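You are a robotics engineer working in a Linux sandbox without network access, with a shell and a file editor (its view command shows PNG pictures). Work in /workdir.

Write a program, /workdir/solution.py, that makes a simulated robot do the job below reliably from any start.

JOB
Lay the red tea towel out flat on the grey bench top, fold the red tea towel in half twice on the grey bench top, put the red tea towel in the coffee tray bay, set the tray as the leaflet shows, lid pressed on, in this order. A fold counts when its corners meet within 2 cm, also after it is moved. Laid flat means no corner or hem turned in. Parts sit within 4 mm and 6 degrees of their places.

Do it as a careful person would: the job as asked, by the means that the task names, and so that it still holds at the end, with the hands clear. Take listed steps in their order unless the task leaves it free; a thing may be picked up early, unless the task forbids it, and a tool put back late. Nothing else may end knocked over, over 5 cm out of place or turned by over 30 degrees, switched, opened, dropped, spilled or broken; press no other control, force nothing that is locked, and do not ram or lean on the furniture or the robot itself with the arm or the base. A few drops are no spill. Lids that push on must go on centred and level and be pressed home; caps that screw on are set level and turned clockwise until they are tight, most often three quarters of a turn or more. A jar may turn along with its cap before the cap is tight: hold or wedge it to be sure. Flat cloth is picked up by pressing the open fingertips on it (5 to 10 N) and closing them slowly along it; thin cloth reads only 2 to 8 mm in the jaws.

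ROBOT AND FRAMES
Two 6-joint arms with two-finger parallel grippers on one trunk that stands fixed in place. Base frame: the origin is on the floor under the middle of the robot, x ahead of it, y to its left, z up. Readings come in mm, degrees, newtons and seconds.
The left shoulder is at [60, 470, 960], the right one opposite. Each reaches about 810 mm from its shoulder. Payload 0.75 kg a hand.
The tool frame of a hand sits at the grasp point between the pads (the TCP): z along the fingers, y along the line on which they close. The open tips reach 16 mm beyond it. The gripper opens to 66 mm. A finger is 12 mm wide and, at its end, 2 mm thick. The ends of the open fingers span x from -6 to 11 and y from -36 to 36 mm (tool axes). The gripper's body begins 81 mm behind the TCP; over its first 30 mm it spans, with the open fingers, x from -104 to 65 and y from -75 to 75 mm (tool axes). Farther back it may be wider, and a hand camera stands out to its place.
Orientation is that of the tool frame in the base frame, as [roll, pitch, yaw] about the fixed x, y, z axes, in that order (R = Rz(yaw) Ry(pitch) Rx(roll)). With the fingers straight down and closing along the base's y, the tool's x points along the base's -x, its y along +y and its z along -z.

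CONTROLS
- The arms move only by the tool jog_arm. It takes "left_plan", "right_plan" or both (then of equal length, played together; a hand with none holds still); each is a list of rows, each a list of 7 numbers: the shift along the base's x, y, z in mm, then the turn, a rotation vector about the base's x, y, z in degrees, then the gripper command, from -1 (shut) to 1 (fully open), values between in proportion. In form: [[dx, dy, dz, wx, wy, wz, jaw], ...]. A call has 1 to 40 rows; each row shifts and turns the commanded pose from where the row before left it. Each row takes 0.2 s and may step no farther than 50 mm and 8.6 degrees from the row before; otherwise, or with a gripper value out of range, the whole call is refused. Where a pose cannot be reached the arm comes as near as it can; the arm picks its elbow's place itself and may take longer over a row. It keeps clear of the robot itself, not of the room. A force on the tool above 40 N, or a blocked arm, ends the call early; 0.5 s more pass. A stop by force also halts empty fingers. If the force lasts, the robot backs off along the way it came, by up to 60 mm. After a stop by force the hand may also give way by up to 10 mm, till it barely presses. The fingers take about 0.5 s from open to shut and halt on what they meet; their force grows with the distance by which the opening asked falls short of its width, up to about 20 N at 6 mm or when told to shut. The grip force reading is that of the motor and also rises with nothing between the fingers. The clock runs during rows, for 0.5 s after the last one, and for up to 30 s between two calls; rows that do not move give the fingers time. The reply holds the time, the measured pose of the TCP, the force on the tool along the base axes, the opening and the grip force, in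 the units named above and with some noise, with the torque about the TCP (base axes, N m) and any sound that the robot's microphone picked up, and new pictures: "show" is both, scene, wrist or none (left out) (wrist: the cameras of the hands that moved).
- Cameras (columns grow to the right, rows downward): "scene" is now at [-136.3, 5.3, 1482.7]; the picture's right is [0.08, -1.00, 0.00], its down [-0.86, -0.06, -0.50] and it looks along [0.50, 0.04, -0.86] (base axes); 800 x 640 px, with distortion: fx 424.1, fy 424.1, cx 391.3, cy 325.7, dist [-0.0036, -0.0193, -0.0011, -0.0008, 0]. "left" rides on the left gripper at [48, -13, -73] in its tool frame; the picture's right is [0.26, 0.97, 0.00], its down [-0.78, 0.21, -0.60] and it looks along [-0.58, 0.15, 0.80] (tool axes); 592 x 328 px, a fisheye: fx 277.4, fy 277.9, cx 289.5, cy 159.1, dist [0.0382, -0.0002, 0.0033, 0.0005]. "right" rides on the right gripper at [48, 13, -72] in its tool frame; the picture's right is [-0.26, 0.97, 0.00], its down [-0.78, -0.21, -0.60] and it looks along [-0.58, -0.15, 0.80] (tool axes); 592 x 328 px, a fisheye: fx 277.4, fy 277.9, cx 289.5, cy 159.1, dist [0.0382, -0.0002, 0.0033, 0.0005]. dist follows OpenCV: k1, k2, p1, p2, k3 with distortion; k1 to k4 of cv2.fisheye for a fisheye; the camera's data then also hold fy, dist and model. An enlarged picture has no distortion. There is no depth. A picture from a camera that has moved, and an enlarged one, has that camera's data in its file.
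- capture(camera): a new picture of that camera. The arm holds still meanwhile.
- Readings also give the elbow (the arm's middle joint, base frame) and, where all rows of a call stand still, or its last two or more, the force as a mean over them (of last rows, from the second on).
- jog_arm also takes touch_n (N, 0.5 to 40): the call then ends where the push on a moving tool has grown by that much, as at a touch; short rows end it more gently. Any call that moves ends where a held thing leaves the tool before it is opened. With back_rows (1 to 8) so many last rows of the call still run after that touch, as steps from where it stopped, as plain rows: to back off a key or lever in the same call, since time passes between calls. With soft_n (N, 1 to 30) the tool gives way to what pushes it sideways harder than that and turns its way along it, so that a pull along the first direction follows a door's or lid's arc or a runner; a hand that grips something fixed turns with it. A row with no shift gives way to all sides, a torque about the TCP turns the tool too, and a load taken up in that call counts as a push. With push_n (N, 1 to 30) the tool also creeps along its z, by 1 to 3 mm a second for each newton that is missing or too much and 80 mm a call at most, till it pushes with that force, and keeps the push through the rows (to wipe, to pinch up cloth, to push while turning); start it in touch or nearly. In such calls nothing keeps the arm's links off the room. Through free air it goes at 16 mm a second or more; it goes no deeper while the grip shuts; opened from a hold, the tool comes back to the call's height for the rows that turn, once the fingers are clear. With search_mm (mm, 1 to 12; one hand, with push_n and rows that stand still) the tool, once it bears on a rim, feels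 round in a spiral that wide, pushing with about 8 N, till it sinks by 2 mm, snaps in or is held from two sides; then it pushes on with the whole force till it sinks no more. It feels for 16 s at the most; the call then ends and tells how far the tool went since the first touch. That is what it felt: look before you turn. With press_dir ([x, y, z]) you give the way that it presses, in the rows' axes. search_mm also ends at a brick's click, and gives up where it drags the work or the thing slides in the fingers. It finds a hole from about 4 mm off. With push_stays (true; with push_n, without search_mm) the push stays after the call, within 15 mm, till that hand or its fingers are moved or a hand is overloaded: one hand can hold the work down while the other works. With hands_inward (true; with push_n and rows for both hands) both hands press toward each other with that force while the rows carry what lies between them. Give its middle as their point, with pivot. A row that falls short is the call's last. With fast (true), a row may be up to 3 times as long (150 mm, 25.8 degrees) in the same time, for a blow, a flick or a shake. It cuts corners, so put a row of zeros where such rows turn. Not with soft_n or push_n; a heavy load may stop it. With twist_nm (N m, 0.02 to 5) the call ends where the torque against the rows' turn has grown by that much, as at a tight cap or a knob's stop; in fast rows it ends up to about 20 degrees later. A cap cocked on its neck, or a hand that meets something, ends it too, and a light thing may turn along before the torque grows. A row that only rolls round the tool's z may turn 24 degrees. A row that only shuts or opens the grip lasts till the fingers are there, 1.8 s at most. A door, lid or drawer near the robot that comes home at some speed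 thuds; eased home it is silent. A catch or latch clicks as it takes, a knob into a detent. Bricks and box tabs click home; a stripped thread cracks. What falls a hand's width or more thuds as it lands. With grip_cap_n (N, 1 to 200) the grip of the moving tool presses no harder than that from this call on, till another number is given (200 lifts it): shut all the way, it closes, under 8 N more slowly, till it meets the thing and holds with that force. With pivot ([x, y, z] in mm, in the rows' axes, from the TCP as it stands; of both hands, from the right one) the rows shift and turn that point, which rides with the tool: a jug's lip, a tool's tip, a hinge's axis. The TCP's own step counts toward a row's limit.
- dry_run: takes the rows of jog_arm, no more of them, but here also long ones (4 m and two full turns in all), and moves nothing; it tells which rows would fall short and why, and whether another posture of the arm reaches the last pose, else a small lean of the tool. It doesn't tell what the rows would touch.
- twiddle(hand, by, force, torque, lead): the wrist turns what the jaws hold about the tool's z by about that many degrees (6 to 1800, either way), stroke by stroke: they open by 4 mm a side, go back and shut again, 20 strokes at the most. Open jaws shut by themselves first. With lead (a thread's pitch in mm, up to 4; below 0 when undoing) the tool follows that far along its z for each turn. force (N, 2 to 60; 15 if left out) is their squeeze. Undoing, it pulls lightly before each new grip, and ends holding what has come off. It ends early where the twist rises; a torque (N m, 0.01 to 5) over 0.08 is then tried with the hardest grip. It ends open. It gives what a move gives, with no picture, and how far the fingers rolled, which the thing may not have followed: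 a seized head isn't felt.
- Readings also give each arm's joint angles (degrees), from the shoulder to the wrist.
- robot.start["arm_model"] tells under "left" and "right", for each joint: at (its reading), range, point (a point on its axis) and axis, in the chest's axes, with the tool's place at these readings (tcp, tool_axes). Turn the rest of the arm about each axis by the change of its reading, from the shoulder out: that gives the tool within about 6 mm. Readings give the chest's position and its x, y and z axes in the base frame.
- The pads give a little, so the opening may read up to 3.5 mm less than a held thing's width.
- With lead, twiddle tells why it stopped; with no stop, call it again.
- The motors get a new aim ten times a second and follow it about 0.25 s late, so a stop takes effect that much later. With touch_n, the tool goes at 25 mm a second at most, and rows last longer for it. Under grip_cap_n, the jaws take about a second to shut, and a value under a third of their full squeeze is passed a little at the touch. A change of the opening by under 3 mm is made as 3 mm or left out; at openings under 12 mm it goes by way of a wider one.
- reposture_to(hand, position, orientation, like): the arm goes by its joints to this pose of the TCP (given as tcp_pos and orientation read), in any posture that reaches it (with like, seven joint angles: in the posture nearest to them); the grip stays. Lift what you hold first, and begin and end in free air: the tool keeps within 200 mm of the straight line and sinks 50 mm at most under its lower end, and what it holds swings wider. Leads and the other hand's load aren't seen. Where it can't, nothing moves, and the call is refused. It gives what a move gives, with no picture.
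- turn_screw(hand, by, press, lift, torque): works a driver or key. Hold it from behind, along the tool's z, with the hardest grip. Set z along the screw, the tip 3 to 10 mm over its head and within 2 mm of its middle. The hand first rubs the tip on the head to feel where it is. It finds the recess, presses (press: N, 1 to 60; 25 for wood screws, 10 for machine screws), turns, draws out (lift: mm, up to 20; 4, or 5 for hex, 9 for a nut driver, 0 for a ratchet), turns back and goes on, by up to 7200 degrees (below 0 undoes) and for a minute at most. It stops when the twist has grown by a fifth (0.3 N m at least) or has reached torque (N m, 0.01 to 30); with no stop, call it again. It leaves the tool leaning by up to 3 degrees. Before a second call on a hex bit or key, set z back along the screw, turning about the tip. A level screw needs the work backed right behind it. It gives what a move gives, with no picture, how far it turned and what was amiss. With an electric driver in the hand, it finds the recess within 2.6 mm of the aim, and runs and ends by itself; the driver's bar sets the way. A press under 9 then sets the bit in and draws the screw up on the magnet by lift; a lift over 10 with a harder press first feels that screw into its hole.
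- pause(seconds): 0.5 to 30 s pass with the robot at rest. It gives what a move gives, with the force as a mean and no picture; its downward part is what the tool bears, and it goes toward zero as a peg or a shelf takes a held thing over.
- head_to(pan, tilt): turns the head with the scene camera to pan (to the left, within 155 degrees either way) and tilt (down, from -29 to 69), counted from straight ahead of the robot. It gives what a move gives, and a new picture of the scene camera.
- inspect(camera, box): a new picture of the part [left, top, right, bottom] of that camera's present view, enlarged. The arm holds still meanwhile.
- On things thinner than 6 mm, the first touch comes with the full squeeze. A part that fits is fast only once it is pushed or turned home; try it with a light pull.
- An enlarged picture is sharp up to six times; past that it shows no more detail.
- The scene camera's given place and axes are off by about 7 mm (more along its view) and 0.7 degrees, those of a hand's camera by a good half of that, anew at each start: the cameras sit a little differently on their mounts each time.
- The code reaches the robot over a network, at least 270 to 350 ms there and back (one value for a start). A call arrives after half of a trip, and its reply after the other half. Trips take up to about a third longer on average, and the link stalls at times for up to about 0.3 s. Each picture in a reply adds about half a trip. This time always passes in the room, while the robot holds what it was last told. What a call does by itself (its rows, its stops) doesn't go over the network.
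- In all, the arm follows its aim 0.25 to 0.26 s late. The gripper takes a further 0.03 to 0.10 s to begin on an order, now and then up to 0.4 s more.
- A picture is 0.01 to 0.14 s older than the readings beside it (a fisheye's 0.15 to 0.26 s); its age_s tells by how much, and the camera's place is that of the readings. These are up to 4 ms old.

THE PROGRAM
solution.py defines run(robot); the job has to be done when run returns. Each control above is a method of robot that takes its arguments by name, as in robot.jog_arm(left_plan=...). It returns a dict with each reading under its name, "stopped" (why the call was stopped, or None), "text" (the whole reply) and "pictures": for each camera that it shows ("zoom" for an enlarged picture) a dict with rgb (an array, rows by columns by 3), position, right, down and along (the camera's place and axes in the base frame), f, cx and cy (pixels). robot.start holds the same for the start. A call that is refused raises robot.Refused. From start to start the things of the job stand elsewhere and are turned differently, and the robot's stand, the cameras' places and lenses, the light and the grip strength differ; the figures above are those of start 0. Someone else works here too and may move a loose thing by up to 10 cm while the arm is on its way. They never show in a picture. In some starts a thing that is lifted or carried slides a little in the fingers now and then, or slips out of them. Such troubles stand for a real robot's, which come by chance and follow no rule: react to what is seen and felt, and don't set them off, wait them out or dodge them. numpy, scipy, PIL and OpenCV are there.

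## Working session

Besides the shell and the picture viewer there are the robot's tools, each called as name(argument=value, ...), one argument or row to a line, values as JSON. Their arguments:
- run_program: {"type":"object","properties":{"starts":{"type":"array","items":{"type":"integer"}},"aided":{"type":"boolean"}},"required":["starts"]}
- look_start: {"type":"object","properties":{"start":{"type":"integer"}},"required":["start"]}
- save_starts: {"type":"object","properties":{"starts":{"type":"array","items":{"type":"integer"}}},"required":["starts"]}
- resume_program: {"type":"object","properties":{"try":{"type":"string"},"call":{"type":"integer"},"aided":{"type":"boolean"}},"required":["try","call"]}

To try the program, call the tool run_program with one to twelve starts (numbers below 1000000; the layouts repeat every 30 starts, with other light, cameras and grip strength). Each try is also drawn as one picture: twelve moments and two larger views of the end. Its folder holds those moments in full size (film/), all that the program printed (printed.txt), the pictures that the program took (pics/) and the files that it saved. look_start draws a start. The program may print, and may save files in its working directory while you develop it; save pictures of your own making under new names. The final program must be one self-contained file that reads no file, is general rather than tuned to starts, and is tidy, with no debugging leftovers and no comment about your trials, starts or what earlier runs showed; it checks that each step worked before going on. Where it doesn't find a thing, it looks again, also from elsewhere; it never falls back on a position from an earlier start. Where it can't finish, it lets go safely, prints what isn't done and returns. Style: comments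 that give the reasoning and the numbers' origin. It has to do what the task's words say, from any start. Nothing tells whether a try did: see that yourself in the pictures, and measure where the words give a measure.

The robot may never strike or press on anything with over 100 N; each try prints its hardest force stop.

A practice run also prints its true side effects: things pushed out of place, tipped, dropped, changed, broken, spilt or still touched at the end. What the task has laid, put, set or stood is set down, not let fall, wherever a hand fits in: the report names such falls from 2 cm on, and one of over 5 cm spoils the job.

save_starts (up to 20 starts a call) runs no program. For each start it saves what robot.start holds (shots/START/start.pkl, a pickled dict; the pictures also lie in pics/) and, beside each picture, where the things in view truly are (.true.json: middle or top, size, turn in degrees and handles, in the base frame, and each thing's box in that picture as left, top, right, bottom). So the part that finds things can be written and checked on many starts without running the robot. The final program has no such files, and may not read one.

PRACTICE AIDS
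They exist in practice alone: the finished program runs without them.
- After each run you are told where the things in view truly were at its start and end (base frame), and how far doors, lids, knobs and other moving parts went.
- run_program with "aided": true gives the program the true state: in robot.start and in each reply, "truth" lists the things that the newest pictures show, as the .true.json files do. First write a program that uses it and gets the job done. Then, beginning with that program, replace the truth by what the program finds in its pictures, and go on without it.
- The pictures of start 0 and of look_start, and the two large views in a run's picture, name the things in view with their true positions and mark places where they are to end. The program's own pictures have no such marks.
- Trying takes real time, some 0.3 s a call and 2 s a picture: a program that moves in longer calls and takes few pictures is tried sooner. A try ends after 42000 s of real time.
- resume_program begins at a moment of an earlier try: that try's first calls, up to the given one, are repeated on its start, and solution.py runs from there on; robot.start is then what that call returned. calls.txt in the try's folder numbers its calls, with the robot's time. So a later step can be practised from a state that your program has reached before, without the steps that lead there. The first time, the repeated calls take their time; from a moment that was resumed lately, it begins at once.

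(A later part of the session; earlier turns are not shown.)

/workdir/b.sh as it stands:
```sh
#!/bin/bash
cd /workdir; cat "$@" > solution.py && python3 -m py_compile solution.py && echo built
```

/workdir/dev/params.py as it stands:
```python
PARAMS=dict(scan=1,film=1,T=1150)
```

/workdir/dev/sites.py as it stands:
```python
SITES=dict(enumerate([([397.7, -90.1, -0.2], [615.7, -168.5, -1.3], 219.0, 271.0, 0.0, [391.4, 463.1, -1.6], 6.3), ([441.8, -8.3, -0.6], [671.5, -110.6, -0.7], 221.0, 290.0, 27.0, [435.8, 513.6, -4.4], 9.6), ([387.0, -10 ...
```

```bash
cd /workdir; ls dev tmp; wc -l dev/*.py; cat bp.sh tl.sh
```

```text
dev:
cloth.py
cloth_136.py
cloth_163.py
core.py
crock.py
dbg.py
e.py
e1.py
e10.py
e11.py
e12.py
e13.py
e14.py
e15.py
e16.py
e17.py
e18.py
e2.py
e3.py
e4.py
e5.py
e6.py
e7.py
e8.py
e9.py
e_play.py
e_x.py
fit.py
fold.py
fold_136.py
fold_163.py
fold_flip.py
fold_margin.py
fold_tent.py
lay.py
lib0.py
m1.py
m2.py
params.py
pinch.py
see.py
sites.py
spread.py
things.py
towel.py
towel_old.py
vis.py
wrap.py

tmp:
a.py
cal.pkl
cp.py
crop.py
db.py
hc.py
hl.py
holds.py
k.py
lay.py
lc.py
lz.py
m.png
m0.png
m1.png
m2.png
mont.py
off.py
red.py
sites.py
t.py
t1.py
t2.py
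t3.py
t4.py
t5.py
t6.py
t7.py
t8.py
t9.py
tipcal.py
tipcal2.py
tipcal3.py
tipcal4.py
v.py
   229 dev/cloth.py
   228 dev/cloth_136.py
   236 dev/cloth_163.py
   369 dev/core.py
   311 dev/crock.py
    90 dev/dbg.py
     6 dev/e.py
     7 dev/e1.py
     8 dev/e10.py
    18 dev/e11.py
     4 dev/e12.py
    25 dev/e13.py
    33 dev/e14.py
    12 dev/e15.py
    27 dev/e16.py
    30 dev/e17.py
    15 dev/e18.py
     9 dev/e2.py
    12 dev/e3.py
     9 dev/e4.py
     4 dev/e5.py
    11 dev/e6.py
     9 dev/e7.py
    22 dev/e8.py
     9 dev/e9.py
    13 dev/e_play.py
    10 dev/e_x.py
   150 dev/fit.py
   205 dev/fold.py
   204 dev/fold_136.py
   205 dev/fold_163.py
   204 dev/fold_flip.py
   182 dev/fold_margin.py
   203 dev/fold_tent.py
   155 dev/lay.py
   163 dev/lib0.py
    21 dev/m1.py
    27 dev/m2.py
     1 dev/params.py
    86 dev/pinch.py
   198 dev/see.py
     1 dev/sites.py
   215 dev/spread.py
   115 dev/things.py
   169 dev/towel.py
   150 dev/towel_old.py
    46 dev/vis.py
     5 dev/wrap.py
  4461 total
cd /workdir; echo "PARAMS=dict($2)" > dev/params.py; ./b.sh dev/core.py dev/fit.py dev/things.py dev/see.py dev/cloth.py dev/spread.py dev/fold.py dev/crock.py dev/dbg.py dev/sites.py dev/params.py dev/$1.py dev/wrap.py
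#!/bin/bash
# tl.sh run [grep]: towel logs
for d in /workdir/runs/$1_*; do echo "#### ${d##*/}"; grep -v "torque grew\|^scene\|\^\^\|File \"solution.py\", line [0-9]*, in run\|try: _run" $d/log.txt | grep -E "${2:-.}" | sed -E 's/ +/ /g' | cut -c1-${W:-170}; done
```

```bash
cd /workdir; cat dev/core.py
```

```text
import copy

import cv2
import numpy as np
from scipy import ndimage
from scipy.optimize import least_squares, linear_sum_assignment
from scipy.spatial import cKDTree
from scipy.spatial.transform import Rotation

# ---------------------------------------------------------------------------
# Geometry (mm, degrees, base frame)
# ---------------------------------------------------------------------------

UP = np.array([0.0, 0.0, 1.0])


def vec(*a):
    return np.array(a, float)


def unit(v):
    v = np.asarray(v, float)
    return v / (np.linalg.norm(v) + 1e-12)


def flat(v):
    return vec(v[0], v[1], 0)


def at_height(p, z):
    return vec(p[0], p[1], z)


def dist(a, b):
    """Distance as seen from above."""
    return float(np.hypot(a[0] - b[0], a[1] - b[1]))


def heading(v):
    return float(np.degrees(np.arctan2(v[1], v[0])))


def toward(deg):
    return vec(np.cos(np.radians(deg)), np.sin(np.radians(deg)), 0)


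def wrap(deg):
    return (deg + 180) % 360 - 180


def turn(axis, deg):
    return Rotation.from_rotvec(unit(axis) * deg, degrees=True).as_matrix()


def about_y(deg):
    return turn([0, 1, 0], deg)


def about_z(deg):
    return turn(UP, deg)


def rotation_vector(R):
    return Rotation.from_matrix(R).as_rotvec(degrees=True)


def between(R0, R1, t):
    return Rotation.from_rotvec(rotation_vector(R1 @ R0.T) * t, degrees=True).as_matrix() @ R0


def down(camera_side):
    """Fingers straight down, the hand camera (tool x) toward the given heading."""
    return about_z(camera_side + 180) @ about_y(180)


def leaning(R, way, deg):
    """R with the fingertips swung toward the horizontal direction `way`."""
    return turn(np.cross(flat(way), UP), deg) @ R


# ---------------------------------------------------------------------------
# Cameras
# ---------------------------------------------------------------------------

class View:
    """One picture with the geometry of the camera that took it."""

    def __init__(self, pic):
        self.rgb = np.ascontiguousarray(pic["rgb"])
        self.position = np.array(pic["position"], float)
        self.axes = np.column_stack([pic["right"], pic["down"], pic["along"]]).astype(float)
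        self.f = vec(pic["f"], pic.get("fy", pic["f"]))
        self.centre = vec(pic["cx"], pic["cy"])
        self.k = np.array(pic.get("dist", np.zeros(5)), float)
        self.fisheye = pic.get("model") == "fisheye"

    def corrected(self, error):
        """The same picture from a camera shifted (mm) and turned (degrees) about its own axes."""
        view = copy.copy(self)
        view.position = self.position + self.axes @ error[:3]
        view.axes = self.axes @ Rotation.from_rotvec(error[3:], degrees=True).as_matrix()
        return view

    def _bend(self, xy):
        x, y = xy[..., 0], xy[..., 1]
        k1, k2, p1, p2, k3 = self.k
        r2 = x * x + y * y
        s = 1 + r2 * (k1 + r2 * (k2 + r2 * k3))
        return np.stack([x * s + 2 * p1 * x * y + p2 * (r2 + 2 * x * x),
                         y * s + p1 * (r2 + 2 * y * y) + 2 * p2 * x * y], -1)

    def _spread(self, t):
        return 1 + sum(k * t ** (2 * i + 2) for i, k in enumerate(self.k))

    def pixel(self, points):
        d = (np.asarray(points, float) - self.position) @ self.axes
        if self.fisheye:
            r = np.hypot(d[..., 0], d[..., 1]) + 1e-9
            t = np.arctan2(r, d[..., 2])
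            xy = d[..., :2] * (t * self._spread(t) / r)[..., None]
        else:
            xy = self._bend(d[..., :2] / np.maximum(d[..., 2:], 1e-3))
        return self.centre + self.f * xy

    def ray(self, uv):
        seen = (np.asarray(uv, float) - self.centre) / self.f
        if self.fisheye:
            r = np.linalg.norm(seen, axis=-1, keepdims=True) + 1e-9
            t = r
            for _ in range(6):
                t = r / self._spread(t)
            d = np.concatenate([seen / r * np.sin(t), np.cos(t)], -1)
        else:
            xy = seen
            for _ in range(6):
                xy = xy + seen - self._bend(xy)
            d = np.concatenate([xy, np.ones_like(xy[..., :1])], -1)
            d /= np.linalg.norm(d, axis=-1, keepdims=True)
        return d @ self.axes.T

    def on_level(self, uv, z):
        d = self.ray(uv)
        return self.position + d * ((z - self.position[2]) / np.minimum(d[..., 2], -1e-3))[..., None]


# ---------------------------------------------------------------------------
# Arms
# ---------------------------------------------------------------------------

# Link lengths and the upper arm's crank, as robot.start["arm_model"] gives them.
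UPPER_ARM, FOREARM, HAND, CRANK = 305.9, 300.0, 200.0, 11.31
TIP = 16.0          # the fingertips reach this far beyond the TCP
TIPS = vec(4, 0, TIP)
# Outline of a finger's end as its camera sees it (tool axes, y from the jaw's face), measured in a hand picture.
FINGER = np.array([[13.2, 8.5, -4], [9, 1, TIP], [9, 0.3, TIP], [-1, 0.3, TIP], [-5.4, 0.3, -9]])
FULL_WIDTH = 66.0
# Half the play that friction leaves between aim and reading in waist, shoulder and elbow.
PLAY = vec(0.25, 0.58, 0.48)
# The joints' stiffness in N mm per degree, which matches how the force grows when the hand presses.
STIFFNESS = vec(750, 4600, 4000, 175, 650, 175)


class Arm:
    """One arm. Every move is planned from the measured pose, with the joints' play taken up."""

    def __init__(self, bot, name):
        self.bot, self.name = bot, name
        self.side = 1 if name == "left" else -1
        self.shoulder = vec(60, 470 * self.side, 960)
        self.slack = np.zeros(3)    # the side of its play on which each joint rests, -1 to 1
        self.strain = np.zeros(6)   # how far each joint's command lies beyond it while the hand bears on something
        self.jaw = 1.0 if self.width > 30 else -1.0
        self.camera_error = np.zeros(6)

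    p = property(lambda self: np.array(self.bot.now[self.name + "_tcp_pos"], float))
    R = property(lambda self: Rotation.from_euler("xyz", self.bot.now[self.name + "_orientation"], degrees=True).as_matrix())
    tips = property(lambda self: self.p + self.R @ TIPS)
    width = property(lambda self: self.bot.now[self.name + "_gripper_width"])
    force = property(lambda self: np.array(self.bot.now[self.name + "_ft_force"], float))

    def bearing(self, p):
        return heading(flat(p) - self.shoulder)

    def radial(self, p, pitch, roll=0):
        """The tool in the arm's own plane: pitch 0 is level, 90 down; roll 0 has the camera below."""
        return about_z(self.bearing(p)) @ about_y(90 + pitch) @ about_z(roll)

    def joints(self, p, R):
        """Waist, shoulder, elbow, forearm roll, wrist pitch and wrist roll for a pose."""
        w = p - HAND * R[:, 2] - self.shoulder
        d = min(np.linalg.norm(w), UPPER_ARM + FOREARM - 0.01)
        lift = np.degrees(np.arccos((UPPER_ARM ** 2 + d * d - FOREARM ** 2) / (2 * UPPER_ARM * d)))
        bend = np.degrees(np.arccos((d * d - UPPER_ARM ** 2 - FOREARM ** 2) / (2 * UPPER_ARM * FOREARM)))
        waist = heading(w)
        shoulder = np.degrees(np.arctan2(np.hypot(w[0], w[1]), w[2])) - lift - CRANK
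        M = (about_z(waist) @ about_y(shoulder + bend + CRANK)).T @ R
        pitch, roll = np.degrees(np.arccos(np.clip(M[2, 2], -1, 1))), heading(M[:, 2])
        N = (about_z(roll) @ about_y(pitch)).T @ M
        return vec(waist, shoulder, bend + CRANK, roll, pitch, heading(N[:, 0]))

    def pose(self, q):
        waist = about_z(q[0])
        fore = waist @ about_y(q[1] + q[2])
        R = fore @ about_z(q[3]) @ about_y(q[4]) @ about_z(q[5])
        upper = waist @ about_y(q[1] + CRANK)
        return self.shoulder + UPPER_ARM * upper[:, 2] + FOREARM * fore[:, 2] + HAND * R[:, 2], R

    def reaches(self, p, R):
        """True with a few degrees in hand at the shoulder (70), elbow and wrist (126, 175) limits."""
        q = self.joints(p, R)
        return q[1] < 66 and q[2] > 28 and abs(q[3]) < 168 and 8 < q[4] < 121 and abs(q[5]) < 168

    def _aim(self, p, R):
        """The command that brings the arm to rest at a pose, given its sag and its play."""
        q = self.joints(p, R) + self.strain
        q[:3] += vec(0, -0.0022 * dist(p, self.shoulder), -0.5) + PLAY * self.slack
        return self.pose(q)

    def aims(self, way):
        """Commands for the present pose and for each (p, R) of a way."""
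        p0, R0 = self.p, self.R
        out = [self._aim(p0, R0)]
        self.strain = np.zeros(6)
        for p, R in way:
            p, R = np.asarray(p, float), R0 if R is None else R
            t = 1 - min(1.0, 15 / (np.linalg.norm(p - p0) + 1e-6))
            change = (self.joints(p, R) - self.joints(p0 + (p - p0) * t, between(R0, R, t)))[:3]
            self.slack = np.where(np.abs(change) > 0.09, np.sign(change), self.slack)
            out.append(self._aim(p, R))
            p0, R0 = p, R
        return out

    def arc(self, p, R, n=8, start=None):
        """Waypoints along which all joints turn evenly, so that the wrist never flips."""
        q0, q1 = self.joints(*(start or (self.p, self.R))), self.joints(p, R)
        return [self.pose(q0 + (q1 - q0) * t) for t in np.linspace(0, 1, n + 1)[1:]]

    def move(self, *way, **how):
        return self.bot.move({self: way}, **how)

    def go(self, p, R=None, **how):
        return self.move((p, R), **how)

    def bear(self, p, R, **how):
        """Aim at a pose below a surface: the soft arm then presses with 0.5 to 1.3 N for each mm."""
        reply = self.go(p, R, **how)
        if not reply["stopped"]:
            self.strain = self.joints(p, R) - self.joints(self.p, self.R)
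        return reply

    def load(self, force):
        """Press with the fingertips by so much more. Each joint takes up just its share, so they do not skid."""
        q = self.joints(self.p, self.R)
        levers = np.array([(p + R @ TIPS - self.tips) / np.radians(0.1) for p, R in map(self.pose, q + 0.1 * np.eye(6))])
        p0, R0 = self.pose(q + self.strain)
        self.strain = self.strain + levers @ force / STIFFNESS
        p1, R1 = self.pose(q + self.strain)
        if self.rows([[*(p1 - p0) / 3, *rotation_vector(R1 @ R0.T) / 3, self.jaw]] * 3 + still(self, 3))["stopped"]:
            self.strain = np.zeros(6)
        return self.strain.any()

    def settle(self, p, R, within=1.5, tries=4, **how):
        """Go to a pose and correct until the reading agrees with it."""
        for _ in range(tries):
            self.go(p, R, **how)
            if np.linalg.norm(self.p - p) < within:
                break

    def rows(self, rows, **options):
        return self.bot.rows({self: rows}, **options)

    def grip(self, width, **options):
        return self.rows([[0, 0, 0, 0, 0, 0, jaw_for(width)]], **options)

    def swing(self, p, R, **how):
        return self.move(*self.arc(p, R), **how)

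    def look(self):
        return View(self.bot.call("capture", camera=self.name)["pictures"][self.name]).corrected(self.camera_error)

    def calibrate(self):
        """Find the open fingertips in the hand's picture and put its camera right by them.

        The fingers are dark, so this needs something lighter behind them; it tells whether that was so."""
        view = View(self.bot.call("capture", camera=self.name)["pictures"][self.name])
        light = np.log(cv2.GaussianBlur(view.rgb.max(2).astype(np.float32), (0, 0), 0.7) + 10)
        points, seen, search = [], [], 26
        for side in (-1, 1):
            outline = self.p + ((FINGER + [0, self.width / 2, 0]) * [1, side, 1]) @ self.R.T
            uv = view.pixel(outline)
            left, top = origin = np.floor(uv.min(0)).astype(int) - 5
            columns, rows = np.ceil(uv.max(0)).astype(int) + 6 - origin
            edge = np.zeros((rows, columns), np.float32)
            for a, b in zip(uv[:-1], uv[1:]):
                outward = 1.5 * side * unit([a[1] - b[1], b[0] - a[0]])
                for point in np.linspace(a, b, 2 * int(np.linalg.norm(b - a)) + 2):
                    for sign in (1, -1):
                        edge[tuple(np.round(point + sign * outward - origin).astype(int)[::-1])] += sign
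            window = light[top - search:top + rows + search, left - search:left + columns + search]
            _, contrast, _, at = cv2.minMaxLoc(cv2.matchTemplate(window, edge / edge.clip(0).sum(), cv2.TM_CCORR))
            if contrast < 0.4:
                return False
            points.append(outline[2])
            seen.append(uv[2] + at - search)
        likely = vec(2.5, 2.5, 4, 0.35, 0.35, 0.35)     # the size of the mount's errors, as specified
        self.camera_error = least_squares(
            lambda e: np.concatenate([(view.corrected(e).pixel(points) - seen).ravel(), e / likely]), np.zeros(6)).x
        return True


def still(arm, n):
    return [[0, 0, 0, 0, 0, 0, arm.jaw]] * n


def jaw_for(width):
    return float(np.clip(2 * width / FULL_WIDTH - 1, -1, 1))


class Bot:
    """The robot with its latest readings."""

    def __init__(self, robot):
        self.robot = robot
        self.now = dict(robot.start)
        self.scene = View(robot.start["pictures"]["scene"]) if "scene" in robot.start.get("pictures", {}) else None
        self.scene_error = np.zeros(6)
        self.left, self.right = Arm(self, "left"), Arm(self, "right")

    def call(self, control, **arguments):
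        reply = getattr(self.robot, control)(**arguments)
        self.now.update(reply)
        if "scene" in reply.get("pictures", {}):
            self.scene = View(reply["pictures"]["scene"]).corrected(self.scene_error)
        return reply

    def rows(self, plans, **options):
        for arm, rows in plans.items():
            arm.jaw = rows[-1][6]
        return self.call("jog_arm", **{arm.name + "_plan": np.array(rows, float).tolist() for arm, rows in plans.items()},
                         **options)

    def move(self, ways, step=35, twist=7.5, width=None, **options):
        """Move one arm or both in step through their waypoints; `step` is mm per 0.2 s row."""
        aims = {arm: arm.aims(way) for arm, way in ways.items()}
        plans = {arm: [] for arm in ways}
        for i in range(len(next(iter(ways.values())))):
            legs = {arm: np.concatenate([a[i + 1][0] - a[i][0], rotation_vector(a[i + 1][1] @ a[i][1].T)])
                    for arm, a in aims.items()}
            n = int(np.ceil(max(max(np.linalg.norm(leg[:3]) / step, np.linalg.norm(leg[3:]) / twist, 1)
                                for leg in legs.values())))
            for arm, leg in legs.items():
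                if width is not None:
                    arm.jaw = jaw_for(width)
                plans[arm] += [(leg / n).tolist() + [arm.jaw]] * n
        for first in range(0, len(next(iter(plans.values()))), 40):
            reply = self.rows({arm: rows[first:first + 40] for arm, rows in plans.items()}, **options)
            if reply["stopped"]:
                break
        return reply

    def zoom(self, point, size):
        """An enlarged picture, `size` scene pixels wide, around a point."""
        rows, columns = self.scene.rgb.shape[:2]
        half = np.minimum(vec(size, 0.8 * size), vec(columns, rows)) / 2
        middle = np.clip(self.scene.pixel(point), half, vec(columns, rows) - half)
        box = [int(a) for a in (*(middle - half), *(middle + half))]
        return View(self.call("inspect", camera="scene", box=box)["pictures"]["zoom"]).corrected(self.scene_error)
```

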